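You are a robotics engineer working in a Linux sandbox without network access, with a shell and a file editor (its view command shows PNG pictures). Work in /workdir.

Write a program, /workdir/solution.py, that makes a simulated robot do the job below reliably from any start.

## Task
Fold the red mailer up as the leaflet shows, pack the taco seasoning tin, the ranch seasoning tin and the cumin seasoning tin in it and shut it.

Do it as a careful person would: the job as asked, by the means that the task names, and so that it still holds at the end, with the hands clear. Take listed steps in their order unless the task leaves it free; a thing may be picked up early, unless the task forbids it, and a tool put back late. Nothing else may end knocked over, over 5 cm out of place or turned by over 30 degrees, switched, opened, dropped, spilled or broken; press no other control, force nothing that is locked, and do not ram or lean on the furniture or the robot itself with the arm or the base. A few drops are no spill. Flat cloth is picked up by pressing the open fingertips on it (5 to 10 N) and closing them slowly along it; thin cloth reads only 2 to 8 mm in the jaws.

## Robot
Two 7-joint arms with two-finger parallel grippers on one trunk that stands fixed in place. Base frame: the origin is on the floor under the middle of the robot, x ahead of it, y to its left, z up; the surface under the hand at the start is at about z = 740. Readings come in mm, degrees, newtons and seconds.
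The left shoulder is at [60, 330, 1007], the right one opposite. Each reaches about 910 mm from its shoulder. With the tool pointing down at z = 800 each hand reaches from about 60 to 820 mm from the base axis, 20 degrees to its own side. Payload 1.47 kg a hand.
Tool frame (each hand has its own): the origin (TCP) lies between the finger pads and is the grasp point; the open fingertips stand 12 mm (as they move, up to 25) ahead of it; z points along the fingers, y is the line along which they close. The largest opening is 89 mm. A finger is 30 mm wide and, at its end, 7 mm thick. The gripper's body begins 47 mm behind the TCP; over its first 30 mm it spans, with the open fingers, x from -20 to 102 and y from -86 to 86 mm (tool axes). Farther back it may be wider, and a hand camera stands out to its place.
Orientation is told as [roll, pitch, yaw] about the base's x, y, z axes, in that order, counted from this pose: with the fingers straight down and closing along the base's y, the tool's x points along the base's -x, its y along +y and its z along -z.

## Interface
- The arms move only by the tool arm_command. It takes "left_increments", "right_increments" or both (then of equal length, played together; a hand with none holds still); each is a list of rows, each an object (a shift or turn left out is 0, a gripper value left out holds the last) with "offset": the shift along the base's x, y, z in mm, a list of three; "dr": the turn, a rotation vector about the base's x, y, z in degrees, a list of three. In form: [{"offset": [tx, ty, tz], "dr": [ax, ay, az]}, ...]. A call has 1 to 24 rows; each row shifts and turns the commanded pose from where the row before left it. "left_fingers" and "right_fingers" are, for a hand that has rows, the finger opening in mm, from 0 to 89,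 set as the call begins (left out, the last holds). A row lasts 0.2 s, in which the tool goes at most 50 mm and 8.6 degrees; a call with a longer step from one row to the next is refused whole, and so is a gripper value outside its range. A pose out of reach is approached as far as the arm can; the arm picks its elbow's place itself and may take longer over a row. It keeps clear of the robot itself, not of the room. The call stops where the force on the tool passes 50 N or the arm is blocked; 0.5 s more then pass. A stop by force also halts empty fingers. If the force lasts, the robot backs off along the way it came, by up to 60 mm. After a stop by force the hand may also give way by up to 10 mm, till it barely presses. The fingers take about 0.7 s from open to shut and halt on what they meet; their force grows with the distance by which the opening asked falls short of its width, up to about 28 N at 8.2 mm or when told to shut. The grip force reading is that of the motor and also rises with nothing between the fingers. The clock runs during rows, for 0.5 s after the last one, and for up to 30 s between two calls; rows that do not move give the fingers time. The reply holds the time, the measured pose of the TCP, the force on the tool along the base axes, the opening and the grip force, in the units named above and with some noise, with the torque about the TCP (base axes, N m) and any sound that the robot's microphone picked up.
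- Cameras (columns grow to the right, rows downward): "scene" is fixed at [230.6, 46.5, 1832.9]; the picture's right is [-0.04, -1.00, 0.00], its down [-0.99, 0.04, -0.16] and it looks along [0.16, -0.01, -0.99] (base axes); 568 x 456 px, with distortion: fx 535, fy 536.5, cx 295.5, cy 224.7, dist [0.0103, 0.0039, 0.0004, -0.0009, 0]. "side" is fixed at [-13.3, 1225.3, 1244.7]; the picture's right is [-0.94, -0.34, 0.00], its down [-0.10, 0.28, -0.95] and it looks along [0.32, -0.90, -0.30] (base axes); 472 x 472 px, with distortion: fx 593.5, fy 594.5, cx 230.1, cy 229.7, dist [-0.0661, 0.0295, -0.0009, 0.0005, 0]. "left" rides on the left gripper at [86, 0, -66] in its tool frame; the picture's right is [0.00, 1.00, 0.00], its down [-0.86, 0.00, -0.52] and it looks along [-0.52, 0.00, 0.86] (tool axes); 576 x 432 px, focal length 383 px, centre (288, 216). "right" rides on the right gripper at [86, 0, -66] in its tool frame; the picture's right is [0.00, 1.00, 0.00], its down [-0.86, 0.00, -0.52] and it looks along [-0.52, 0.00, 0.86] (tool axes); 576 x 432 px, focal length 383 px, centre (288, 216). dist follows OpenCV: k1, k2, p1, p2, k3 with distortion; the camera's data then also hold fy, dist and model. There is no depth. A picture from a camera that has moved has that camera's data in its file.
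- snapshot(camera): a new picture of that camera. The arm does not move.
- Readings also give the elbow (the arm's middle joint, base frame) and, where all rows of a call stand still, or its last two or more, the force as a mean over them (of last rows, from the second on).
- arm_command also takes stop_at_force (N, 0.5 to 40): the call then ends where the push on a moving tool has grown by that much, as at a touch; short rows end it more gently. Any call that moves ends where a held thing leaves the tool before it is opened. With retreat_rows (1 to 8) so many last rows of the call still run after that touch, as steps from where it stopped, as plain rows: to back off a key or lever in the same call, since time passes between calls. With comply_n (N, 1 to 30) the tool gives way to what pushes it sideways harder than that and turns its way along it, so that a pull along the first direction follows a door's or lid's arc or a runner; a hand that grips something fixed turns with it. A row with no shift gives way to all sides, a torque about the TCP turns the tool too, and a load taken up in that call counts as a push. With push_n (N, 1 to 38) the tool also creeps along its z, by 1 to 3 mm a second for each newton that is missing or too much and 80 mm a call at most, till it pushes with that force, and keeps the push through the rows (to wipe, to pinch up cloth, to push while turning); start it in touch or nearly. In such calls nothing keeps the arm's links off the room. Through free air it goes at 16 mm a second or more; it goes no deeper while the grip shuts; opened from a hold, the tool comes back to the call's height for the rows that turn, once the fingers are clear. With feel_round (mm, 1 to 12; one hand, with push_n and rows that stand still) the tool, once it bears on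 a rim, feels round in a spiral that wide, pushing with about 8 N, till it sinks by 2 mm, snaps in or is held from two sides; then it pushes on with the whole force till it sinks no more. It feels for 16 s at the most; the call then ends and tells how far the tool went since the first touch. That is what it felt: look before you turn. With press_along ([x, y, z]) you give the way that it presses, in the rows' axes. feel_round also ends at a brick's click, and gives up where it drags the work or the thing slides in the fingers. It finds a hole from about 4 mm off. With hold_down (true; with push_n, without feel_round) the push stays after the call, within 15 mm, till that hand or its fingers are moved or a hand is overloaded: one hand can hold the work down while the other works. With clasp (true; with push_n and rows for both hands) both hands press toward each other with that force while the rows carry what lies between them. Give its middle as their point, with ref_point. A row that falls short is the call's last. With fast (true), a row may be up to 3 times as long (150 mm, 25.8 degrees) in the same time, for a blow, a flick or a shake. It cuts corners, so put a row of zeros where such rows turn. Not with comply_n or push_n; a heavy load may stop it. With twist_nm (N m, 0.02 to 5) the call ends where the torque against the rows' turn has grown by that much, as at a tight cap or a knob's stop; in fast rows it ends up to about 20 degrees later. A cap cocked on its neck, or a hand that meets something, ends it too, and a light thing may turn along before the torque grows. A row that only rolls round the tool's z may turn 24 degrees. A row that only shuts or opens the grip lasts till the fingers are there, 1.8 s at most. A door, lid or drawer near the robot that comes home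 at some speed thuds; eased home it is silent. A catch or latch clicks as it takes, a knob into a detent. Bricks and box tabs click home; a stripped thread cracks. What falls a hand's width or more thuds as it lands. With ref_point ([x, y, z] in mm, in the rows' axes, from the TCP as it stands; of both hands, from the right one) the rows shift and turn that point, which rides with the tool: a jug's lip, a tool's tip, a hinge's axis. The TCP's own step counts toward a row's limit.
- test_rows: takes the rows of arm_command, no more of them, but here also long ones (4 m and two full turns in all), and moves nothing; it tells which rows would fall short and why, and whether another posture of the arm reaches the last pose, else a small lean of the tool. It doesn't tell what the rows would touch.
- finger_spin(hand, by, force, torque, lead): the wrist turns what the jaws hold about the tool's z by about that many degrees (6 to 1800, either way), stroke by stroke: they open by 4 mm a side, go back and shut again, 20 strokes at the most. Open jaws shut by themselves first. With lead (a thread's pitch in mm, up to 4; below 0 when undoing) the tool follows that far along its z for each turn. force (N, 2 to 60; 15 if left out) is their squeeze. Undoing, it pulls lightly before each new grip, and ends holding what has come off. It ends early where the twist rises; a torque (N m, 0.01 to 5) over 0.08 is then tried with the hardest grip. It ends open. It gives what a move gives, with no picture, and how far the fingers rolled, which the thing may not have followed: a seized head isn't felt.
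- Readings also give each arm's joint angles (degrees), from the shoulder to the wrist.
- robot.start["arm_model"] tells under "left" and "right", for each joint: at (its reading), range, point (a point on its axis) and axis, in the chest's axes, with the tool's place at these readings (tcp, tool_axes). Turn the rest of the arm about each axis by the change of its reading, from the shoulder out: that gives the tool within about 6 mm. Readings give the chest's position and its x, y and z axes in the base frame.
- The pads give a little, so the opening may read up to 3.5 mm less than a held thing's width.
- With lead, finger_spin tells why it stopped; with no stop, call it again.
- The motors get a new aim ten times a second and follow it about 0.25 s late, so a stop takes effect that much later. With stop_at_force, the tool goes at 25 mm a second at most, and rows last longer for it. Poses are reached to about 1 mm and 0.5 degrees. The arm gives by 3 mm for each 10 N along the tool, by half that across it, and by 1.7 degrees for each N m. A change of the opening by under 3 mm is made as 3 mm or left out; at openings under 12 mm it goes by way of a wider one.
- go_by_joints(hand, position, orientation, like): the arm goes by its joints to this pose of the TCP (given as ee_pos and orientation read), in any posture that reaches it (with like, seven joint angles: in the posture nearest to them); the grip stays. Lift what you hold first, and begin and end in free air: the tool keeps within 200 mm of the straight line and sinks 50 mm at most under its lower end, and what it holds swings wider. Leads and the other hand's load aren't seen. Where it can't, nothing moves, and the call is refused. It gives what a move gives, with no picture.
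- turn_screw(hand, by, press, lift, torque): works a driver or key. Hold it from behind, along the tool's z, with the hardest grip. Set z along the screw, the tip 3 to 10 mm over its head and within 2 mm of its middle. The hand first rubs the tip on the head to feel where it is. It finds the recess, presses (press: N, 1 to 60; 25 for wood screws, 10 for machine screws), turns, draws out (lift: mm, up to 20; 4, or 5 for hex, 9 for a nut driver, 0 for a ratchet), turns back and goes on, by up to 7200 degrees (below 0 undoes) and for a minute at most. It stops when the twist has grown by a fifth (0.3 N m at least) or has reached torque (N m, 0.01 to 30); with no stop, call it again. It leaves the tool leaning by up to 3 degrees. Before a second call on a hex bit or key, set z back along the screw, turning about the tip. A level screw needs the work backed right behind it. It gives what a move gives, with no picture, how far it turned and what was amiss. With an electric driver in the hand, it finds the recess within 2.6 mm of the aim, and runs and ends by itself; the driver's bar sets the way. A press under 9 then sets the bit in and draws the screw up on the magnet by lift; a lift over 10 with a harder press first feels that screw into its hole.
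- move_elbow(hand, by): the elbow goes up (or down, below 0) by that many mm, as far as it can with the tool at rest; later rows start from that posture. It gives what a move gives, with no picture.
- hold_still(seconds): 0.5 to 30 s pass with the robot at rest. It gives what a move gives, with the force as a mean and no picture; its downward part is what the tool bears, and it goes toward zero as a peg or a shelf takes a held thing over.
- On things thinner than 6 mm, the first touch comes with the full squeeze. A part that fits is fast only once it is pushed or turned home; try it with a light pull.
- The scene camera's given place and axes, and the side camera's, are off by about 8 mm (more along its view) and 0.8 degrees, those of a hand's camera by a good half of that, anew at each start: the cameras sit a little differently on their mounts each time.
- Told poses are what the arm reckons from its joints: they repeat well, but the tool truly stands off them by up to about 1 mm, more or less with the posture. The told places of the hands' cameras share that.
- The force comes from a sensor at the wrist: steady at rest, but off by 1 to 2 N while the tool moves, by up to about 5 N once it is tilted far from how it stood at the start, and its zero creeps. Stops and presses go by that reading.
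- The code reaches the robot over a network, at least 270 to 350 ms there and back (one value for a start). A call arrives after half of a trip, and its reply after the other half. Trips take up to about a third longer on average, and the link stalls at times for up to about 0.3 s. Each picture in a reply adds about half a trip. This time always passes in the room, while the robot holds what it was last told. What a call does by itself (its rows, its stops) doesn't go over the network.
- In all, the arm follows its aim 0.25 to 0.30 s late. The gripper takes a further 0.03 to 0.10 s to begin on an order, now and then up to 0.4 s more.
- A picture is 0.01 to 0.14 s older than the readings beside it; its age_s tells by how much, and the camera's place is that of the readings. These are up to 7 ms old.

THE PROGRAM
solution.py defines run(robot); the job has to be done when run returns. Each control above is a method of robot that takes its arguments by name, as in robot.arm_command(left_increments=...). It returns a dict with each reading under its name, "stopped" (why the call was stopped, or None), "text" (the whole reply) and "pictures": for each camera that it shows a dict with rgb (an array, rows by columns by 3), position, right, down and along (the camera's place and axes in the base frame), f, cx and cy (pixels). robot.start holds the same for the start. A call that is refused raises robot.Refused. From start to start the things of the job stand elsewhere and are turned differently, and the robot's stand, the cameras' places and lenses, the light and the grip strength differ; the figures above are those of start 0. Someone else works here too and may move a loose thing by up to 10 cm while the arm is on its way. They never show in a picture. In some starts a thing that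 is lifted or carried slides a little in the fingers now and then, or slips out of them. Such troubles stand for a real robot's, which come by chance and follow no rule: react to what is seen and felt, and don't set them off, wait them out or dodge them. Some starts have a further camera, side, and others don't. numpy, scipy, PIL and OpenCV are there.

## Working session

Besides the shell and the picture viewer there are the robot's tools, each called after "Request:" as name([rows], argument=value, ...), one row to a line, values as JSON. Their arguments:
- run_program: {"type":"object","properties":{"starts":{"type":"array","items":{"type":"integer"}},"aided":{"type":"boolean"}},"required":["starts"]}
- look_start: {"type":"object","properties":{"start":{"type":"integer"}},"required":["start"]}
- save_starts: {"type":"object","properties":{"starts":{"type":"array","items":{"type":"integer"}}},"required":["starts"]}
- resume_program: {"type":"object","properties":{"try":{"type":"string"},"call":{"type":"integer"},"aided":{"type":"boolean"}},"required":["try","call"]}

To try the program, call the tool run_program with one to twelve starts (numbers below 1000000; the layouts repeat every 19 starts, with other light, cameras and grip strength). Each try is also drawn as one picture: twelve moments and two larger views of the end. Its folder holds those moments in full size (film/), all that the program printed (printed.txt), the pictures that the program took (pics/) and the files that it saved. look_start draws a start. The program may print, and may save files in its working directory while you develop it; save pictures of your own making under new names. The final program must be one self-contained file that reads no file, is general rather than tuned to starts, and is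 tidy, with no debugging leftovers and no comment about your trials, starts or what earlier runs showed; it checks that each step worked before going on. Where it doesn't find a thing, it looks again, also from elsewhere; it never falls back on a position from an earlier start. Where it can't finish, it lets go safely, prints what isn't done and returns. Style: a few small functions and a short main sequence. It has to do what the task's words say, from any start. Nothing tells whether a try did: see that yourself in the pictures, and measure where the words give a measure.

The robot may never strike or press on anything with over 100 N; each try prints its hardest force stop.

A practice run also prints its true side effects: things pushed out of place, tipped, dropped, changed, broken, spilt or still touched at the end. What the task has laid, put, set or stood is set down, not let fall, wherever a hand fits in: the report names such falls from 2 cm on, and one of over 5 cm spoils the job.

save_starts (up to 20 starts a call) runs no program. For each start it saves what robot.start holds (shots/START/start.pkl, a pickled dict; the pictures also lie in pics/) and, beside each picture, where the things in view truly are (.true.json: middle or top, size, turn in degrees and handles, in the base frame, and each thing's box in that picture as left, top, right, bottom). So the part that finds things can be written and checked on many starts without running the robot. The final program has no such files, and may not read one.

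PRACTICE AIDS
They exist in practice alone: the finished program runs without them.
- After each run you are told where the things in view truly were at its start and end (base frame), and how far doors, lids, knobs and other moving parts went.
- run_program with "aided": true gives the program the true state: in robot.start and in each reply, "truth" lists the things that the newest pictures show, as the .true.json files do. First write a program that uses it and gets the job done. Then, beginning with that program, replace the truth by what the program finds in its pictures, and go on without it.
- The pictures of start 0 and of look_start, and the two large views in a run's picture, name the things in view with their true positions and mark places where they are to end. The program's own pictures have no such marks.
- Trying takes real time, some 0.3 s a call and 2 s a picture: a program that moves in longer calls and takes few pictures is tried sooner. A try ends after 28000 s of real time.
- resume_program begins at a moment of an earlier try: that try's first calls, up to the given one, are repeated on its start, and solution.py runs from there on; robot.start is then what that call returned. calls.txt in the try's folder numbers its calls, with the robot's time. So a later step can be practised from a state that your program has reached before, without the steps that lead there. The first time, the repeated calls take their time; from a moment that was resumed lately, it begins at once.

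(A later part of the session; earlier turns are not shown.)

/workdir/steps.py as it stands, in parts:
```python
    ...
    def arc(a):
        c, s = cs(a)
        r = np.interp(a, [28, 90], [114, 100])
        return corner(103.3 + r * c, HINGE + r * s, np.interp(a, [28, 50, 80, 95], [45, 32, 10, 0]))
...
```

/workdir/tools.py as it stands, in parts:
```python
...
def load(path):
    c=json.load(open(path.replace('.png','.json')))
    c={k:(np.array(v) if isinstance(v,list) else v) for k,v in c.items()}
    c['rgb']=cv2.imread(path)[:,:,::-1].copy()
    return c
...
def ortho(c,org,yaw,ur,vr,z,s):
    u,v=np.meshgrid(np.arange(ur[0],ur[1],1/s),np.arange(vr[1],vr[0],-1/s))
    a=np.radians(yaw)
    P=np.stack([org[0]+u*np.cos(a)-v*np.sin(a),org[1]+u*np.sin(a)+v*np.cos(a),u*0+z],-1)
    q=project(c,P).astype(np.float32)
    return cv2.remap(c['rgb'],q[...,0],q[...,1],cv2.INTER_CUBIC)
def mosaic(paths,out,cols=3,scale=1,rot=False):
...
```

```bash
cd /workdir; cut -c1-190 $(ls -d runs/*|tail -1)/printed.txt | sed -n '36,200p' | sed 's/ [lr]q\[.*//' 
```

```text
47 300s roll 15.7 L(-96.2,8.1,15.0)F(3.7,1.9,27.2) R(100.0,3.5,2.9)F(1.3,1.5,19.9) B=89 F=90 Lbe=90 Lfe=90 Li=102 Lo=90 Lt=72 Rbe=92 Rfe=92 Lsum~264@67 box[1 5 0]/-2/t0
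   TEXT heard: click, click | heard=click, click
48 302s roll 14.7 L(-97.4,6.8,13.1)F(-0.0,-0.8,21.8) R(99.6,3.4,2.9)F(0.9,2.0,18.6) B=89 F=90 Lbe=90 Lfe=90 Li=91 Lo=90 Lt=88 Rbe=92 Rfe=91 Lsum~270@65 box[1 4 0]/-2/t0
49 304s locked L(-97.6,0.0,30.2)F(0.3,-0.0,0.2) R(99.6,3.4,2.9)F(0.8,1.9,19.4) B=89 Lbe=90 Lfe=90 Li=91 Lo=90 Lt=88 Rbe=92 Rfe=91 Lsum~269@65 box[1 4 1]/-2/t0
52 309s clamped 9.4 L(-100.0,0.4,2.8)F(-0.4,-1.2,4.0) R(98.6,2.8,2.9)F(0.7,1.3,19.0) B=89 F=90 Lbe=90 Lfe=90 Li=92 Lo=90 Lt=88 Rbe=92 Rfe=91 Lsum~270@65
53 310s settle L(-99.9,0.5,2.8)F(-3.4,-7.2,21.3) R(98.6,2.7,2.9)F(0.4,2.2,18.3) B=89 F=90 Lbe=90 Lfe=90 Li=92 Lo=90 Lt=88 Rbe=92 Rfe=91 Lsum~270@65
54 312s settle L(-99.9,0.5,2.8)F(-1.1,-1.0,18.0) R(98.6,2.7,2.8)F(0.8,1.7,18.6) B=89 F=90 Lbe=90 Lfe=90 Li=92 Lo=90 Lt=88 Rbe=92 Rfe=91 Lsum~270@65
56 318s ear L(-99.7,0.6,2.6)F(-1.6,-1.2,19.3) R(41.6,30.4,12.2)F(-0.2,-0.6,-0.6) B=88 F=88 Lbe=90 Lfe=90 Li=92 Lo=90 Lt=88 Lid=-12 Rbe=161 Rfe=93 Lsum~270@65
57 320s ear set R(73.0,9.7,85.2)F(-0.4,0.1,-0.5) B=88 F=88 Lbe=90 Lfe=90 Li=92 Lo=90 Lt=88 Lid=-12 Rbe=90 Rfe=93 Lsum~270@65
61 329s push L(-99.6,1.8,2.4)F(-1.1,-1.5,16.7) R(249.4,-7.2,0.1)F(6.1,0.1,3.9) B=88 F=88 Lbe=90 Lfe=90 Li=92 Lo=90 Lt=88 Rfe=93 Lsum~270@65
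62 330s push L(-99.9,1.9,2.4)F(-2.0,-1.6,19.3) R(249.1,-7.4,0.2)F(10.0,0.4,2.4) B=88 F=88 Lbe=90 Lfe=90 Li=92 Lo=90 Lt=88 Rfe=93 Lsum~270@65
shift [-6.66254716e-01 -7.37421682e-15  0.00000000e+00] [-5.37106928 -0.54217546  0.49154487]
63 333s peeled L(-101.1,2.0,2.5)F(-4.4,-1.4,20.1) R(230.9,-7.3,43.3)F(8.1,-0.6,5.1) B=88 F=88 Lbe=90 Lfe=90 Li=92 Lo=90 Lt=88 Rfe=93 Ri=31 Lsum~270@65 Rsum~44@3
64 335s rising L(-101.2,2.0,2.4)F(-3.9,-1.1,16.3) R(219.6,-7.1,52.2)F(5.9,-0.5,5.7) B=88 F=88 Lbe=90 Lfe=90 Li=92 Lo=90 Lt=88 Rfe=93 Ri=47 Lsum~270@65 Rsum~58@3
65 337s round L(-101.0,2.0,2.4)F(-3.7,-0.2,18.9) R(259.3,-7.3,5.8)F(-0.1,0.3,-0.5) B=88 F=88 Lbe=90 Lfe=90 Li=92 Lo=90 Lt=88 Lid=-12 Ri=20 Lsum~270@65 Rsum~19@2
66 339s lifted L(-100.8,2.0,2.4)F(-3.9,-1.3,19.8) R(214.4,-8.2,46.0)F(0.8,0.8,-0.9) B=88 F=88 Lbe=90 Lfe=90 Li=92 Lo=90 Lt=88 Rfe=93 Ri=31 Ro=12 Lsum~270@65 Rsum~50@18
67 342s rising L(-100.6,2.0,2.4)F(-2.5,0.2,16.2) R(128.8,-7.6,101.2)F(1.0,0.4,1.0) B=88 F=88 Lbe=90 Lfe=90 Li=92 Lo=90 Lt=88 Rbe=90 Rfe=93 Ri=52 Ro=57 Lsum~270@65 Rsum~123@61
68 345s round L(-100.6,2.0,2.2)F(-3.1,-1.5,19.5) R(216.9,-7.7,14.0)F(-0.1,0.5,-0.2) B=88 F=88 Lbe=90 Lfe=90 Li=92 Lo=90 Lt=88 Rfe=93 Ri=24 Ro=25 Lsum~270@65 Rsum~51@31
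69 347s up L(-103.9,2.1,2.4)F(-8.6,-0.8,18.7) R(170.6,-6.1,15.4)F(17.2,-1.5,8.0) B=88 F=88 Lbe=90 Lfe=90 Li=92 Lo=90 Lt=88 Rbe=90 Rfe=92 Ri=28 Ro=25 Lsum~270@65 Rsum~55@31 box[-4  1  0]/0/t0
70 348s up L(-106.9,2.4,2.3)F(-12.9,0.0,18.7) R(158.9,-4.3,32.3)F(26.3,-3.8,21.5) B=88 F=88 Lbe=90 Lfe=90 Li=92 Lo=90 Lt=88 Rbe=90 Rfe=92 Ri=20 Ro=40 Lsum~270@65 Rsum~60@47 box[-7  2  0]/0/t
71 350s up L(-107.0,2.5,2.3)F(-12.5,0.6,18.5) R(135.6,-4.7,52.2)F(8.1,-1.0,13.5) B=88 F=88 Lbe=90 Lfe=90 Li=92 Lo=90 Lt=88 Rbe=90 Rfe=92 Ri=5 Ro=67 Lsum~270@65 Rsum~67@65 box[-7  2  0]/0/t0
72 351s up L(-103.4,2.3,2.4)F(-7.3,-0.1,18.5) R(122.6,-8.2,62.9)F(0.9,0.5,-1.1) B=88 F=88 Lbe=90 Lfe=90 Li=92 Lo=90 Lt=88 Rbe=90 Rfe=92 Ri=10 Ro=83 Lsum~270@65 Rsum~93@72 box[-3  1  1]/0/t0
73 352s up L(-103.3,2.3,2.4)F(-7.0,-0.3,19.2) R(115.3,-8.1,69.3)F(1.0,0.4,-0.8) B=88 F=88 Lbe=90 Lfe=90 Li=92 Lo=90 Lt=88 Rbe=90 Rfe=92 Ri=11 Ro=89 Lsum~270@65 Rsum~101@72 box[-3  1  1]/0/t0
74 354s crease 1.1 L(-103.5,2.3,2.4)F(-7.1,1.1,17.0) R(97.0,-4.9,67.1)F(14.9,-4.8,14.9) B=88 F=88 Lbe=90 Lfe=90 Li=92 Lo=90 Lt=88 Rbe=110 Rfe=110 Ri=17 Ro=91 Lsum~270@65 Rsum~167@68 box[-3  
75 358s crease -1.0 L(-102.3,2.2,2.3)F(-5.8,0.1,19.6) R(86.6,-7.5,71.3)F(-0.5,1.3,3.0) B=88 F=88 Lbe=90 Lfe=90 Li=92 Lo=90 Lt=88 Rbe=90 Rfe=93 Ri=33 Ro=86 Lsum~270@65 Rsum~176@69 box[-2  1  
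76 361s roll 76.3 L(-101.9,2.2,2.3)F(-5.1,-0.1,19.5) R(92.2,-7.4,54.6)F(-0.9,0.6,1.7) B=88 F=88 Lbe=90 Lfe=90 Li=92 Lo=90 Lt=88 Rbe=90 Rfe=93 Ri=40 Ro=89 Lsum~270@65 Rsum~198@67 box[-2  0  0
77 363s roll 51.4 L(-101.5,2.1,2.3)F(-5.0,-0.3,19.7) R(86.0,-8.0,38.2)F(-0.7,0.4,1.3) B=88 F=88 Lbe=90 Lfe=90 Li=92 Lo=90 Lt=88 Rbe=90 Rfe=93 Ri=38 Ro=89 Lsum~270@65 Rsum~217@65 box[-2  0  0
78 365s roll 39.9 L(-101.2,2.1,2.3)F(-4.4,-0.1,19.3) R(90.5,-7.6,24.1)F(-1.3,-0.1,1.6) B=88 F=88 Lbe=90 Lfe=90 Li=92 Lo=90 Lt=88 Rbe=90 Rfe=90 Ri=51 Ro=89 Lsum~270@65 Rsum~238@64 box[-2  0  
79 366s roll 26.2 L(-100.7,2.0,2.4)F(-2.9,-0.8,16.5) R(93.2,-7.5,24.2)F(-3.1,0.9,-0.8) B=88 F=88 Lbe=90 Lfe=90 Li=92 Lo=90 Lt=88 Rbe=90 Rfe=90 Ri=61 Ro=89 Lsum~270@65 Rsum~250@64
80 368s roll 18.5 L(-100.2,2.0,2.4)F(-2.3,-0.3,17.6) R(95.6,-7.4,25.5)F(-2.2,0.2,2.6) B=88 F=88 Lbe=90 Lfe=90 Li=92 Lo=90 Lt=88 Rbe=90 Rfe=90 Ri=84 Ro=89 Lsum~270@65 Rsum~256@65
81 370s roll 16.4 L(-99.6,2.8,2.4)F(-1.1,0.1,18.3) R(97.5,8.6,17.6)F(-2.3,-1.9,9.1) B=88 F=88 Lbe=90 Lfe=90 Li=92 Lo=90 Lt=88 Rbe=90 Rfe=90 Ri=100 Ro=89 Lsum~270@65 Rsum~262@67 box[0 3 0]/1/
82 371s roll 16.4 L(-99.6,2.8,2.4)F(-1.4,0.2,18.2) R(97.2,8.3,16.1)F(-1.3,-0.6,19.7) B=88 F=88 Lbe=90 Lfe=90 Li=92 Lo=90 Lt=88 Rbe=90 Rfe=90 Ri=100 Ro=89 Lsum~270@65 Rsum~262@67 box[0 3 0]/1
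83 373s roll 11.5 L(-99.6,2.8,2.5)F(-0.6,1.4,15.8) R(99.9,8.5,15.4)F(1.8,-1.5,21.6) B=88 F=88 Lbe=90 Lfe=90 Li=92 Lo=90 Lt=88 Rbe=90 Rfe=90 Ri=108 Ro=90 Lsum~270@65 Rsum~268@67 box[0 3 0]/1/
   TEXT heard: click, click | heard=click, click
84 375s roll 14.7 L(-99.4,2.8,2.4)F(-0.3,0.5,14.7) R(98.8,7.5,14.1)F(0.7,-0.2,13.2) B=88 F=88 Lbe=90 Lfe=90 Li=92 Lo=90 Lt=88 Rbe=90 Rfe=90 Ri=94 Ro=90 Lsum~271@65 Rsum~269@65 box[0 2 0]/1/t
85 377s locked L(-99.3,2.6,2.4)F(-0.2,0.3,15.1) R(99.6,0.7,30.1)F(-0.5,0.2,-0.3) B=88 F=88 Lbe=90 Lfe=90 Li=92 Lo=90 Lt=88 Rbe=90 Rfe=90 Ri=94 Ro=90 Lsum~270@65 Rsum~269@65
92 398s tin 45.8 L(-263.6,289.1,20.6)F(-0.1,0.4,0.1) B=89 Lbe=90 Li=92 Lo=90 Lt=87 Lid=-12 Rfe=90 Rw=-1 Ro=90 Rt=85 Lsum~269@65
weight [ 0.1 -0.4 -0.5]
96 411s tin down 45.8 L(36.4,26.4,24.1)F(-0.3,-0.1,1.5) B=89 F=89 Lbe=90 Li=92 Lid=-12 Rbe=90 Rfe=90 Ri=94 Rw=-1 Ro=90 Rt=85 Lsum~269@65 Rsum~269@65
100 422s tin 46.9 L(-236.7,160.8,20.9)F(-0.2,0.4,-0.3) B=89 Lbe=90 Lfe=90 Li=92 Lo=90 Lt=87 Lid=-12 Rw=-1 Rt=85 Lsum~269@65
weight [ 0.4  0.2 -0.3]
   TEXT heard: thud | stopped in row 12 (left hand): the held thing left the tool; the commanded pose is now the measured one | heard=thud
104 433s tin down 42.7 L(-35.7,25.2,23.7)F(0.0,0.0,0.2) B=89 F=89 Lbe=90 Lfe=90 Li=92 Lo=90 Lt=87 Lid=-12 Rbe=90 Ri=94 Lsum~269@65 Rsum~269@65
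111 455s tin 46.5 R(303.2,85.8,21.1)F(-0.7,-0.1,-0.6) B=89 F=89 Lt=87 Lid=-12 Rbe=90 Rfe=90 Ri=94 Rw=-1 Ro=90 Rt=85 Rsum~269@65
weight [-0.5 -0.6 -0.7]
114 464s tin down 46.5 R(-0.1,-18.5,25.1)F(-0.1,-0.3,1.3) B=89 F=89 Lbe=90 Lfe=90 Li=92 Lo=90 Lt=87 Rfe=90 Ri=94 Ro=90 Rt=85 Lsum~269@65 Rsum~269@65
PACKED
123 488s tuck held 2.8 L(-20.4,61.0,193.8)F(0.6,0.7,0.0) B=91 Lbe=90 Li=92 Lo=90 Lt=87 Lid=-3 Rw=-1 Ro=90 Rt=85 T=2 Lsum~269@65 box[ 0 -3  1]/0/t0
125 493s wing L(-20.2,60.5,193.3)F(-1.3,-1.9,-0.1) R(127.2,61.4,139.8)F(1.0,2.2,-0.6) B=91 Lt=87 Lid=-5 Rbe=90 Rfe=90 Ri=94 Rw=32 Ro=90 Rt=85 T=4 Rsum~269@65 box[-2 -9  1]/-1/t0
126 495s wing L(-22.2,61.5,193.2)F(-3.0,-0.6,0.1) R(93.9,50.8,140.4)F(2.6,0.3,1.1) B=91 Lt=87 Lid=-6 Rbe=90 Rfe=90 Ri=94 Rw=102 Ro=90 Rt=85 T=5 Rsum~269@65 box[ -4 -10   1]/0/t0
127 497s wing L(-19.7,61.3,194.2)F(-0.9,1.7,0.6) R(62.1,57.2,139.6)F(0.4,-1.3,-0.8) B=91 Lt=87 Lid=-6 Rbe=90 Rfe=90 Ri=94 Rw=154 Ro=90 Rt=85 T=5 Rsum~269@66 box[ 0 -8  1]/0/t0
128 500s wing pinched 11.5 L(-19.4,60.9,193.7)F(0.8,1.5,0.0) R(62.3,58.4,139.5)F(-0.8,-1.3,-0.2) B=91 Lt=87 Lid=-5 Rbe=90 Rfe=90 Ri=94 Rw=170 Ro=90 Rt=85 T=4 Rsum~268@65 box[ 1 -6  1]/0/t0
129 502s wing set L(-19.5,60.7,193.7)F(-0.0,0.6,-0.2) R(160.6,51.2,140.4)F(-0.6,-0.1,-0.2) B=91 Lt=87 Lid=-4 Rbe=90 Rfe=90 Ri=94 Rw=92 Ro=90 Rt=85 T=3 Rsum~269@65 box[ 0 -6  1]/0/t0
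131 508s handed L(-239.9,53.0,263.3)F(-0.0,0.2,0.0) R(190.4,60.0,269.5)F(-0.5,0.1,-0.4) Lbe=90 Lt=87 Lid=-8 Rbe=90 Rfe=90 Ri=94 Rw=92 Ro=90 Rt=85 T=2 B~90 Rsum~269@65 box[ 0 -6  0]/0/t0
135 518s tuck held 2.8 R(20.1,61.7,194.4)F(-0.5,0.6,0.0) B=91 Lbe=90 Lt=87 Lid=-3 Rbe=90 Ri=94 Rw=92 Ro=90 Rt=85 T=2 Rsum~269@65 box[ 0 -2  1]/0/t0
138 529s wing L(-126.9,62.5,140.0)F(-1.6,1.5,-0.2) R(20.2,60.6,193.7)F(1.1,-2.1,-0.2) B=91 Lbe=90 Lfe=90 Li=92 Lw=31 Lo=90 Lt=87 Lid=-5 Rw=92 Rt=85 T=4 Lsum~269@65 box[ 2 -9  1]/1/t0
139 530s wing L(-93.9,51.8,140.2)F(-3.6,-0.1,1.0) R(21.9,62.0,194.2)F(2.8,-1.0,-0.4) B=91 Lbe=90 Lfe=90 Li=92 Lw=102 Lo=90 Lt=87 Lid=-6 Rw=92 Rt=85 T=5 Lsum~269@65 box[  3 -10   1]/0/t0
140 532s wing L(-62.0,58.6,140.1)F(-0.4,-2.4,-0.5) R(19.5,61.4,194.5)F(0.1,1.3,-0.2) B=91 Lbe=90 Lfe=90 Li=92 Lw=156 Lo=90 Lt=87 Lid=-5 Rw=92 Rt=85 T=4 Lsum~269@65 box[ 0 -7  1]/0/t0
141 534s wing pinched 12.2 L(-62.1,58.8,140.5)F(0.2,-2.2,-0.4) R(19.5,61.3,194.1)F(-0.8,1.2,-0.4) B=91 Lbe=90 Lfe=90 Li=92 Lw=171 Lo=90 Lt=87 Lid=-5 Rw=92 Rt=85 T=4 Lsum~269@65 box[-1 -6  1]
142 537s wing set L(-160.5,52.1,140.2)F(-0.2,-0.8,0.0) R(19.6,61.1,194.0)F(-0.6,-0.0,-0.5) B=91 Lbe=90 Lfe=90 Li=92 Lw=92 Lo=90 Lt=87 Lid=-4 Rw=92 Rt=85 T=3 Lsum~269@65 box[ 0 -6  1]/0/t0
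145 545s press L(-96.6,-24.3,67.6)F(0.8,-1.3,15.3) B=91 F=90 Lbe=90 Lfe=90 Li=92 Lw=92 Lo=90 Lt=87 Lid=-4 Rw=92 T=3 Lsum~269@65
146 547s tuck L(-96.7,-24.3,67.6)F(0.5,-0.9,15.0) R(19.4,97.5,187.9)F(-0.4,-1.9,2.6) B=88 F=90 Lbe=90 Lfe=90 Li=92 Lw=92 Lo=90 Lt=87 Lid=-16 Rw=92 T=37 Lsum~269@65
147 549s tuck L(-96.8,-24.1,67.6)F(0.4,-0.8,15.2) R(19.1,128.4,170.7)F(-0.1,-0.9,5.5) B=86 F=90 Lbe=90 Lfe=90 Li=92 Lw=92 Lo=90 Lt=87 Lid=-30 Rw=92 T=76 Lsum~269@65
148 550s tuck L(-96.9,-24.1,67.6)F(0.5,-0.7,15.0) R(18.8,139.6,157.1)F(-0.6,0.3,5.4) B=87 F=90 Lbe=90 Lfe=90 Li=92 Lw=92 Lo=90 Lt=87 Lid=-40 Rw=92 T=103 Lsum~269@65
150 554s tuck set L(-97.0,-24.1,67.6)F(0.0,-0.8,15.4) R(19.6,64.7,238.3)F(-0.4,-0.4,0.0) B=90 F=90 Lbe=90 Lfe=90 Li=92 Lw=92 Lo=90 Lt=87 Lid=-18 Rw=92 T=52 Lsum~269@65
153 565s lid L(-96.8,-24.9,67.5)F(-0.1,-0.9,15.3) R(-10.6,-8.0,179.9)F(-0.3,0.6,0.6) B=91 F=90 Lbe=90 Lfe=90 Li=92 Lw=92 Lo=90 Lt=87 Lid=17 Rw=92 T=52 Lsum~269@65
154 567s lid L(-96.8,-24.9,67.5)F(-0.1,-1.0,15.3) R(-10.0,-26.8,150.8)F(-0.8,0.5,2.2) B=91 F=90 Lbe=90 Lfe=90 Li=92 Lw=92 Lo=90 Lt=87 Lid=35 Rw=92 T=52 Lsum~269@65
155 569s lid L(-96.8,-24.9,67.5)F(-0.2,-0.7,15.4) R(-10.6,-28.3,129.9)F(-1.3,-0.6,2.6) F=90 Lbe=90 Lfe=90 Li=92 Lw=92 Lo=90 Lt=87 Lid=40 Rw=92 Rt=85 T=73 B~111 Lsum~269@65
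156 570s lid L(-96.8,-24.9,67.5)F(-0.1,-0.7,15.3) R(-10.8,-17.2,114.4)F(-1.3,-1.8,5.2) B=91 F=90 Lbe=90 Lfe=90 Li=92 Lw=92 Lo=90 Lt=87 Lid=42 Rw=92 T=94 Lsum~269@65
   TEXT stopped in row 3 (right hand): the held thing left the tool; the commanded pose is now the measured one
158 573s lid L(-96.8,-25.0,68.8)F(-0.7,-1.5,3.8) R(-11.1,-4.5,103.4)F(-0.6,-0.5,5.6) B=91 F=90 Lbe=90 Lfe=90 Li=92 Lw=92 Lo=90 Lt=87 Lid=42 Rw=92 T=115 Lsum~269@65
159 575s lid L(-96.8,-25.0,68.8)F(-0.7,-1.2,3.7) R(-10.8,-10.5,88.7)F(-1.7,-0.2,5.2) B=91 F=90 Lbe=90 Lfe=90 Li=92 Lw=92 Lo=90 Lt=87 Lid=55 Rw=92 T=116 Lsum~269@65
160 576s lid L(-96.7,-25.0,68.9)F(-0.7,-1.4,3.6) R(-11.2,-13.4,81.7)F(-0.5,-0.4,5.8) B=91 F=90 Lbe=90 Lfe=90 Li=92 Lw=93 Lo=90 Lt=87 Lid=61 Rw=92 T=115 Lsum~269@65
162 580s lid L(-126.8,-25.5,97.4)F(0.0,-0.6,0.2) R(-10.0,-26.6,67.0)F(-0.5,-0.0,3.5) B=91 F=90 Lbe=90 Lfe=90 Li=92 Lw=92 Lo=90 Lt=87 Lid=83 Rw=92 T=66 Lsum~269@65 box[0 7 0]/0/t0
163 582s lid free L(-126.8,-25.5,97.3)F(0.1,-0.8,0.1) R(-9.9,-26.6,116.8)F(-0.4,-0.4,-0.1) F=90 Lbe=90 Lfe=90 Li=92 Lw=92 Lo=90 Lt=87 Lid=52 Rw=92 Rt=85 T=66 B~113 Lsum~269@65 box[0 7 0]/0/t
165 585s lid R(0.7,-44.2,72.4)F(-0.5,-0.7,2.7) F=91 Lbe=90 Lfe=90 Li=92 Lw=92 Lo=90 Lt=87 Lid=86 Rw=92 Rt=85 T=57 B~129 Lsum~269@65 box[6 7 0]/0/t0
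166 587s lid R(0.3,-43.8,70.0)F(1.8,-2.8,10.4) F=91 Lbe=90 Lfe=90 Li=92 Lw=92 Lo=90 Lt=87 Lid=87 Rw=92 Rt=85 T=49 B~129 Lsum~269@65 box[6 7 0]/0/t0
167 589s lid R(0.0,-43.8,69.3)F(4.2,-5.0,17.2) F=91 Lbe=90 Lfe=90 Li=92 Lw=92 Lo=90 Lt=87 Lid=87 Rw=92 Rt=85 T=42 B~130 Lsum~269@65 box[6 7 0]/0/t0
168 590s lid R(-0.2,-43.3,68.4)F(6.0,-6.7,23.3) F=91 Lbe=90 Lfe=90 Li=92 Lw=92 Lo=90 Lt=87 Lid=87 Rw=92 Rt=85 T=36 B~130 Lsum~269@65 box[6 8 0]/0/t0
169 592s lid free R(0.4,-44.4,117.1)F(-0.6,-0.9,0.3) F=91 Lbe=90 Lfe=90 Li=92 Lw=92 Lo=90 Lt=87 Lid=63 Rw=92 Rt=85 T=53 B~118 Lsum~269@65 box[6 8 0]/0/t0
171 600s end L(-126.9,-25.5,97.4)F(0.0,-0.7,0.3) R(330.3,-43.3,259.5)F(-0.5,-0.3,-0.3) B=91 F=91 Lbe=90 Lfe=90 Li=92 Lw=92 Lo=90 Lt=87 Lid=54 Ri=94 Rt=85 T=53 Lsum~269@65 Rsum~269@65 box[6 8
```

View /workdir/runs/046_start11/film.png

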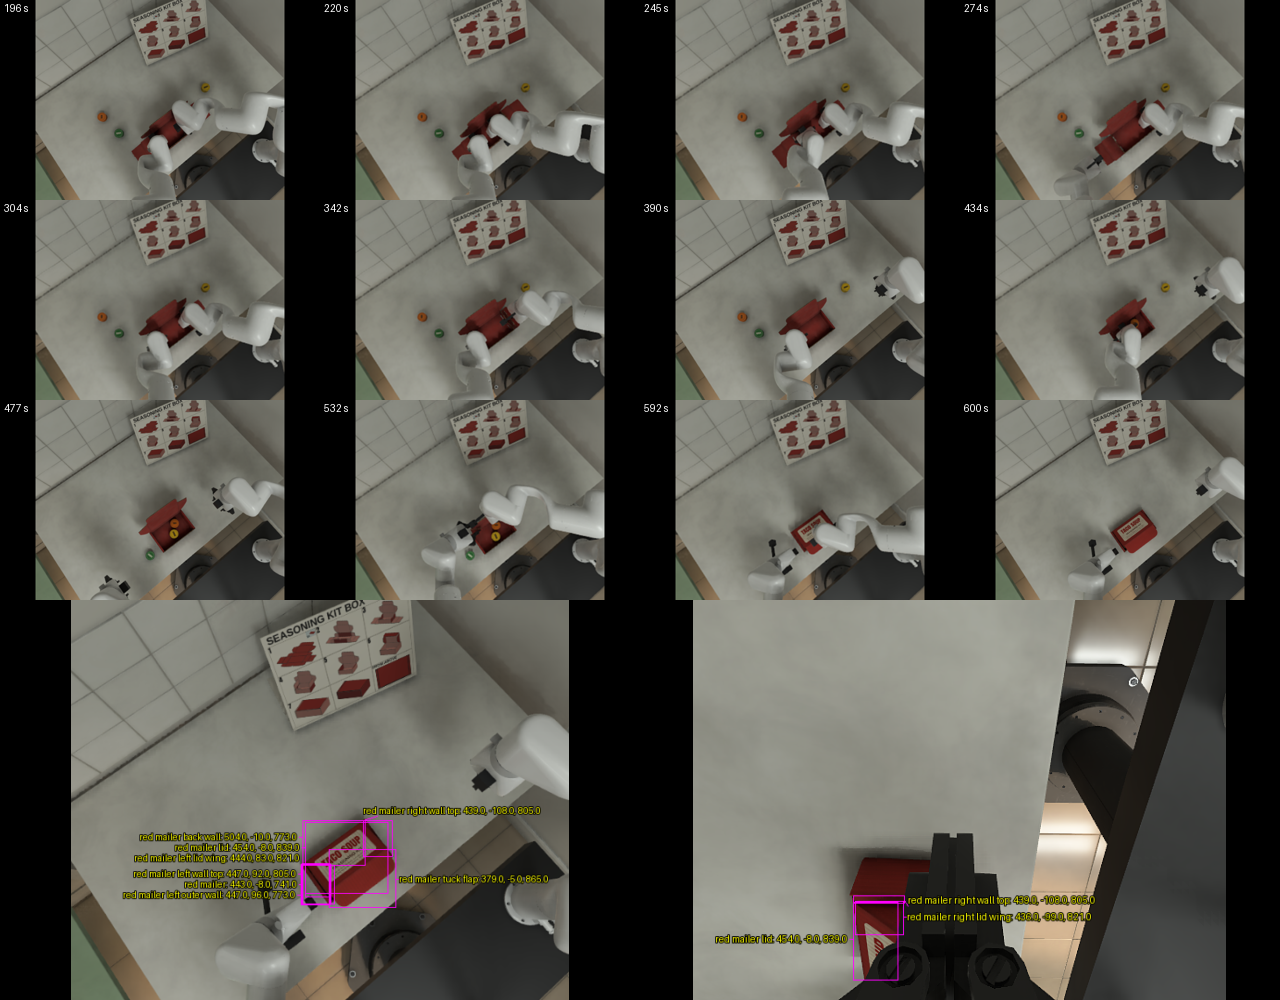

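```bash
cd /workdir
cat tools.py; ls runs/046_start11/pics shots/0/pics; python3 - <<'E'
from tools import *
import json
mosaic([f'shots/{n}/pics/000_scene.png' for n in range(12)],'v/a.png',4,0.75)
print({tuple(sorted({round(t.get('centre',t.get('top'))[2]) for t in json.load(open(f'shots/{n}/pics/000_scene.true.json'))['things']})) for n in range(19)})
E
```

```text
import json,cv2,numpy as np
def load(path):
    c=json.load(open(path.replace('.png','.json')))
    c={k:(np.array(v) if isinstance(v,list) else v) for k,v in c.items()}
    c['rgb']=cv2.imread(path)[:,:,::-1].copy()
    return c
def project(c,P):
    d=np.asarray(P,float)-c['position']
    z=d@c['along']; x=d@c['right']/z; y=d@c['down']/z
    if 'dist' in c:
        k1,k2,p1,p2,k3=c['dist']; r2=x*x+y*y; g=1+r2*(k1+r2*(k2+r2*k3))
        x,y=x*g+2*p1*x*y+p2*(r2+2*x*x), y*g+p1*(r2+2*y*y)+2*p2*x*y
    return np.stack([c['cx']+c['f']*x,c['cy']+c.get('fy',c['f'])*y],-1)
def ortho(c,org,yaw,ur,vr,z,s):
    u,v=np.meshgrid(np.arange(ur[0],ur[1],1/s),np.arange(vr[1],vr[0],-1/s))
    a=np.radians(yaw)
    P=np.stack([org[0]+u*np.cos(a)-v*np.sin(a),org[1]+u*np.sin(a)+v*np.cos(a),u*0+z],-1)
    q=project(c,P).astype(np.float32)
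    return cv2.remap(c['rgb'],q[...,0],q[...,1],cv2.INTER_CUBIC)
def mosaic(paths,out,cols=3,scale=1,rot=False):
    ims=[cv2.imread(p) for p in paths]
    if rot: ims=[i[::-1,::-1] for i in ims]
    h=max(i.shape[0] for i in ims); w=max(i.shape[1] for i in ims)
    ims=[np.pad(i,((0,h-i.shape[0]),(0,w-i.shape[1]),(0,0))) for i in ims]
    for i,p in zip(ims,paths): cv2.putText(i,p.split('/')[-1][:-4],(4,16),0,.55,(0,255,255),1)
    while len(ims)%cols: ims.append(np.zeros_like(ims[0]))
    m=np.vstack([np.hstack(ims[k:k+cols]) for k in range(0,len(ims),cols)])
    cv2.imwrite(out,cv2.resize(m,None,fx=scale,fy=scale,interpolation=cv2.INTER_AREA if scale<1 else cv2.INTER_CUBIC))
runs/046_start11/pics:
198_scene.json
198_scene.png
231_scene.json
231_scene.png
288_scene.json
288_scene.png

shots/0/pics:
000_left.json
000_left.png
000_left.true.json
000_right.json
000_right.png
000_right.true.json
000_scene.json
000_scene.png
000_scene.true.json
000_side.json
000_side.png
000_side.true.json
{(741, 743, 757)}
```

View /workdir/v/a.png

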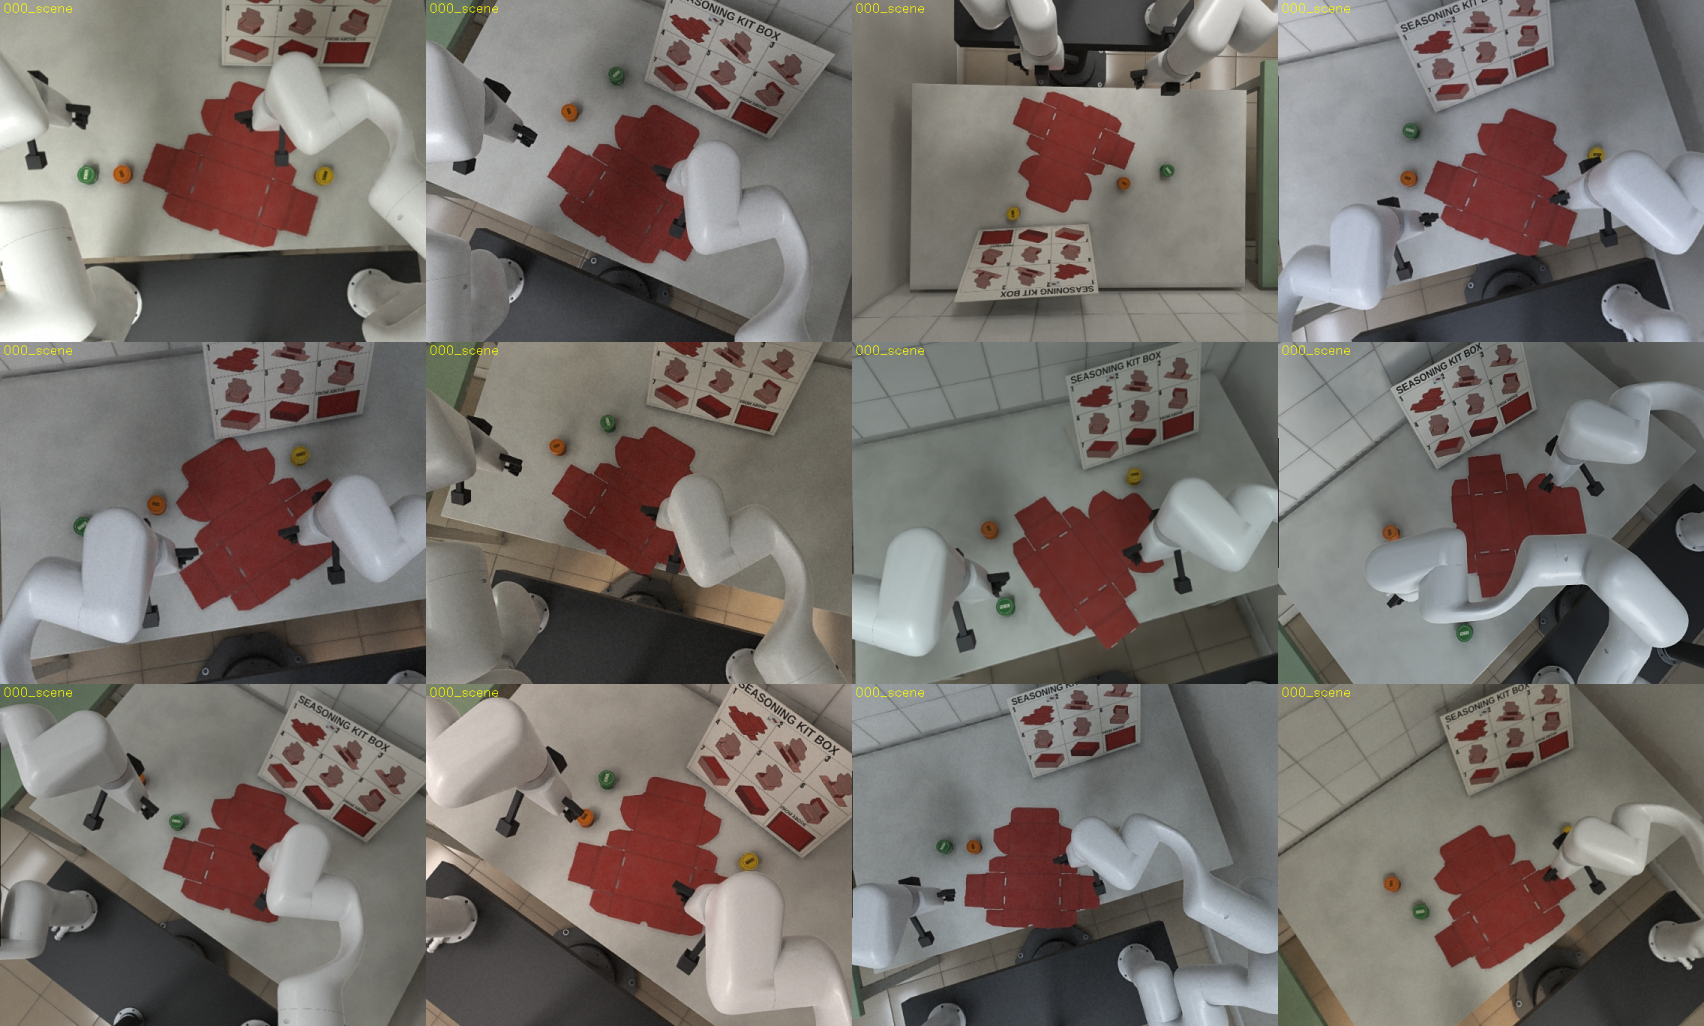

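```bash
cd /workdir; ls runs/003_start0/pics runs/004_start0/pics | tr '\n' ' '; cat runs/004_start0/pics/$(ls runs/004_start0/pics | grep json | tail -1); echo; python3 - <<'E'
import json,pickle
T=json.load(open('shots/0/pics/000_scene.true.json'))
print(T.keys())
for t in T['things']: print({k:v for k,v in t.items() if k in('name','centre','size','yaw','pivot','top')})
s=pickle.load(open('shots/0/start.pkl','rb')); print(s.keys()); print({k:(v if k!='rgb' else v.shape) for k,v in s['pictures']['scene'].items()}); print({k:(v if k!='rgb' else v.shape) for k,v in s['pictures']['left'].items()})
E
grep -n "pictures" runs/046_start11/printed.txt | head -3; head -5 runs/046_start11/calls.txt; ls runs/046_start11 runs/046_start11/film
```

```text
runs/003_start0/pics: 000_left.json 000_left.png 000_right.json 000_right.png 000_scene.json 000_scene.png 000_side.json 000_side.png 002_right.json 002_right.png 004_right.json 004_right.png 007_right.json 007_right.png 009_right.json 009_right.png 011_right.json 011_right.png 019_side.json 019_side.png 023_side.json 023_side.png 026_side.json 026_side.png  runs/004_start0/pics: 000_left.json 000_left.png 000_right.json 000_right.png 000_scene.json 000_scene.png 000_side.json 000_side.png 006_right.json 006_right.png 009_right.json 009_right.png 012_right.json 012_right.png 015_right.json 015_right.png 017_right.json 017_right.png 020_right.json 020_right.png 022_right.json 022_right.png 025_right.json 025_right.png {"position": [432.0, -215.1, 1014.9], "right": [-0.9773, 0.2087, 0.0352], "down": [0.1863, 0.7692, 0.6113], "along": [0.1005, 0.604, -0.7906], "f": 383.0, "cx": 288.0, "cy": 216.0, "age_s": 0.033}
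dict_keys(['time_s', 'things'])
{'name': 'red mailer', 'centre': [348.0, 26.0, 741.0], 'size': [206.0, 123.0, 3.0], 'yaw': -111.0}
{'name': 'taco seasoning tin', 'centre': [397.0, 313.0, 757.0], 'size': [47.0, 47.0, 34.0], 'yaw': -162.0}
{'name': 'red mailer inside', 'top': [352.0, 25.0, 743.0], 'size': [162.0, 96.0], 'yaw': -111.0}
{'name': 'ranch seasoning tin', 'centre': [399.0, 408.0, 757.0], 'size': [47.0, 47.0, 34.0], 'yaw': 171.0}
{'name': 'cumin seasoning tin', 'centre': [370.0, -227.0, 757.0], 'size': [47.0, 47.0, 34.0], 'yaw': -20.0}
{'name': 'red mailer back wall', 'centre': [435.0, -7.0, 741.0], 'pivot': [406.0, 4.0, 741.0]}
{'name': 'red mailer lid', 'centre': [521.0, -39.0, 741.0], 'pivot': [465.0, -18.0, 741.0]}
{'name': 'red mailer right lid wing', 'centre': [480.0, -148.0, 741.0], 'pivot': [486.0, -125.0, 741.0]}
{'name': 'red mailer right back ear', 'centre': [388.0, -125.0, 741.0], 'pivot': [400.0, -100.0, 741.0]}
{'name': 'red mailer tuck flap', 'centre': [603.0, -71.0, 741.0], 'pivot': [576.0, -61.0, 741.0]}
{'name': 'red mailer right outer wall', 'centre': [300.0, -100.0, 741.0], 'pivot': [311.0, -70.0, 741.0]}
{'name': 'red mailer left lid wing', 'centre': [563.0, 68.0, 741.0], 'pivot': [552.0, 47.0, 741.0]}
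{'name': 'red mailer left back ear', 'centre': [479.0, 113.0, 741.0], 'pivot': [471.0, 86.0, 741.0]}
{'name': 'red mailer right wall top', 'centre': [288.0, -132.0, 741.0], 'pivot': [289.0, -129.0, 741.0]}
{'name': 'red mailer right inner wall', 'centre': [275.0, -164.0, 741.0], 'pivot': [286.0, -135.0, 741.0]}
{'name': 'red mailer left outer wall', 'centre': [396.0, 153.0, 741.0], 'pivot': [385.0, 123.0, 741.0]}
dict_keys(['stopped', 'text', 't', 'left_ee_pos', 'left_orientation', 'left_wrist_force', 'left_ft_torque', 'left_width', 'left_gripper_force', 'left_joint angles', 'left_elbow', 'right_ee_pos', 'right_orientation', 'right_wrist_force', 'right_ft_torque', 'right_width', 'right_gripper_force', 'right_joint angles', 'right_elbow', 'chest position', 'chest axes', 'pictures', 'arm_model'])
{'position': array([ 230.6,   46.5, 1832.9]), 'right': array([-0.037 , -0.9993,  0.    ]), 'down': array([-0.986 ,  0.0365, -0.1625]), 'along': array([ 0.1624, -0.006 , -0.9867]), 'f': 535.0, 'cx': 295.5, 'cy': 224.7, 'fy': 536.5, 'dist': array([ 0.0103,  0.0039,  0.0004, -0.0009,  0.    ]), 'model': 'radial', 'age_s': 0.039, 'rgb': (456, 568, 3)}
{'position': array([ 369.6,  364.9, 1137.4]), 'right': array([-4.0e-04,  1.0e+00, -2.3e-03]), 'down': array([0.8563, 0.0016, 0.5165]), 'along': array([ 0.5165, -0.0017, -0.8563]), 'f': 383.0, 'cx': 288.0, 'cy': 216.0, 'age_s': 0.048, 'rgb': (432, 576, 3)}
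1 5.5 s arm_command
2 9.0 s arm_command
3 12.4 s arm_command
4 14.0 s arm_command
5 15.7 s arm_command
runs/046_start11:
calls.txt
film
film.png
pics
printed.txt
solution.py

runs/046_start11/film:
00_196s.png
01_220s.png
02_245s.png
03_274s.png
04_304s.png
05_342s.png
06_390s.png
07_434s.png
08_477s.png
09_532s.png
10_592s.png
11_600s.png
```

```bash
cd /workdir; python3 - <<'E'
from tools import *
import json
xe=[185,230,330,275,305,283,335,232,232,250,290,268,222,220,282,225,225,205,185]
ims=[]
for n in range(19):
    T=json.load(open(f'shots/{n}/pics/000_scene.true.json'))['things']
    for c in ('left','right','side'):
        try: T+=[t for t in json.load(open(f'shots/{n}/pics/000_{c}.true.json'))['things'] if t['name'] not in [x['name'] for x in T]]
        except FileNotFoundError: pass
    m=T[0]; x0=xe[n]+(113 if xe[n]>=290 else 165)
    print(n,xe[n],'box u,v',-m['centre'][1],m['centre'][0]-x0,m['yaw'],[(t['name'][:4],-t['centre'][1],t['centre'][0]-x0,int(np.hypot(t['centre'][0]-60,abs(t['centre'][1])-330))) for t in T if 'tin' in t['name']])
    c=load(f'shots/{n}/pics/000_scene.png'); o=ortho(c,(x0,0),-90,(-750,750),(-260,640),740,.28)[:,:,::-1].copy()
    for u in(-450,450): cv2.line(o,(int((u+750)*.28),0),(int((u+750)*.28),300),(255,0,0),1)
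    cv2.line(o,(0,int((640-300)*.28)),(500,int((640-300)*.28)),(255,0,0),1)
    cv2.putText(o,str(n),(4,16),0,.55,(0,255,255),1); ims.append(o)
ims.append(ims[0]*0)
cv2.imwrite('v/a.png',np.vstack([np.hstack(ims[k:k+4]) for k in range(0,20,4)]))
E
```

```text
0 185 box u,v -26.0 -2.0 -111.0 [('taco', -313.0, 47.0, 337), ('ranc', -408.0, 49.0, 347), ('cumi', 227.0, 20.0, 326)]
1 230 box u,v -101.0 -1.0 -98.0 [('taco', -354.0, 178.0, 513), ('ranc', -273.0, 338.0, 675), ('cumi', 131.0, 167.0, 540)]
2 330 box u,v 2.0 69.0 -111.0 [('taco', -188.0, 258.0, 656), ('ranc', -357.0, 208.0, 591), ('cumi', 230.0, 374.0, 763)]
3 275 box u,v 52.0 0.0 -125.0 [('taco', -203.0, 140.0, 535), ('ranc', -166.0, 286.0, 685), ('cumi', 378.0, 69.0, 451)]
4 305 box u,v 57.0 63.0 -66.0 [('taco', -215.0, 197.0, 566), ('ranc', -406.0, 167.0, 530), ('cumi', 182.0, 277.0, 652)]
5 283 box u,v -124.0 -40.0 -108.0 [('taco', -380.0, 124.0, 514), ('ranc', -246.0, 236.0, 629), ('cumi', 171.0, -2.0, 417)]
6 335 box u,v -24.0 78.0 -160.0 [('taco', -234.0, 242.0, 637), ('ranc', -229.0, 12.0, 412), ('cumi', 235.0, 303.0, 697)]
7 232 box u,v -122.0 140.0 143.0 [('taco', -380.0, 327.0, 665), ('ranc', -408.0, -53.0, 294), ('cumi', 196.0, 132.0, 487)]
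8 232 box u,v 17.0 41.0 -73.0 [('taco', -432.0, 111.0, 459), ('ranc', -239.0, 65.0, 412), ('cumi', 175.0, 226.0, 583)]
9 250 box u,v 59.0 36.0 -70.0 [('taco', -201.0, 71.0, 445), ('ranc', -218.0, 199.0, 565), ('cumi', 244.0, 223.0, 584)]
10 290 box u,v 57.0 -10.0 -108.0 [('taco', -96.0, 197.0, 588), ('ranc', -195.0, 228.0, 586), ('cumi', 385.0, 89.0, 435)]
11 268 box u,v -17.0 15.0 -97.0 [('taco', -251.0, 311.0, 688), ('ranc', -229.0, 181.0, 563), ('cumi', 308.0, 88.0, 461)]
12 222 box u,v 113.0 59.0 19.0 [('taco', -209.0, 207.0, 547), ('ranc', -353.0, 186.0, 513), ('cumi', 260.0, 204.0, 535)]
13 220 box u,v 13.0 -40.0 -109.0 [('taco', -61.0, 290.0, 671), ('ranc', -261.0, 141.0, 471), ('cumi', 297.0, 182.0, 508)]
14 282 box u,v -10.0 -62.0 -88.0 [('taco', -197.0, 262.0, 662), ('ranc', -234.0, 135.0, 530), ('cumi', 228.0, 188.0, 583)]
15 225 box u,v 156.0 24.0 -79.0 [('taco', -248.0, 99.0, 436), ('ranc', -123.0, 212.0, 580), ('cumi', 413.0, 182.0, 518)]
16 225 box u,v 114.0 -31.0 -72.0 [('taco', -151.0, 157.0, 518), ('ranc', -150.0, 268.0, 624), ('cumi', 400.0, 272.0, 606)]
17 205 box u,v -13.0 92.0 151.0 [('taco', -207.0, 123.0, 450), ('ranc', -316.0, 99.0, 409), ('cumi', 276.0, 215.0, 527)]
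18 185 box u,v 117.0 -21.0 -73.0 [('taco', -299.0, 63.0, 354), ('ranc', -157.0, 72.0, 401), ('cumi', 384.0, 114.0, 407)]
```

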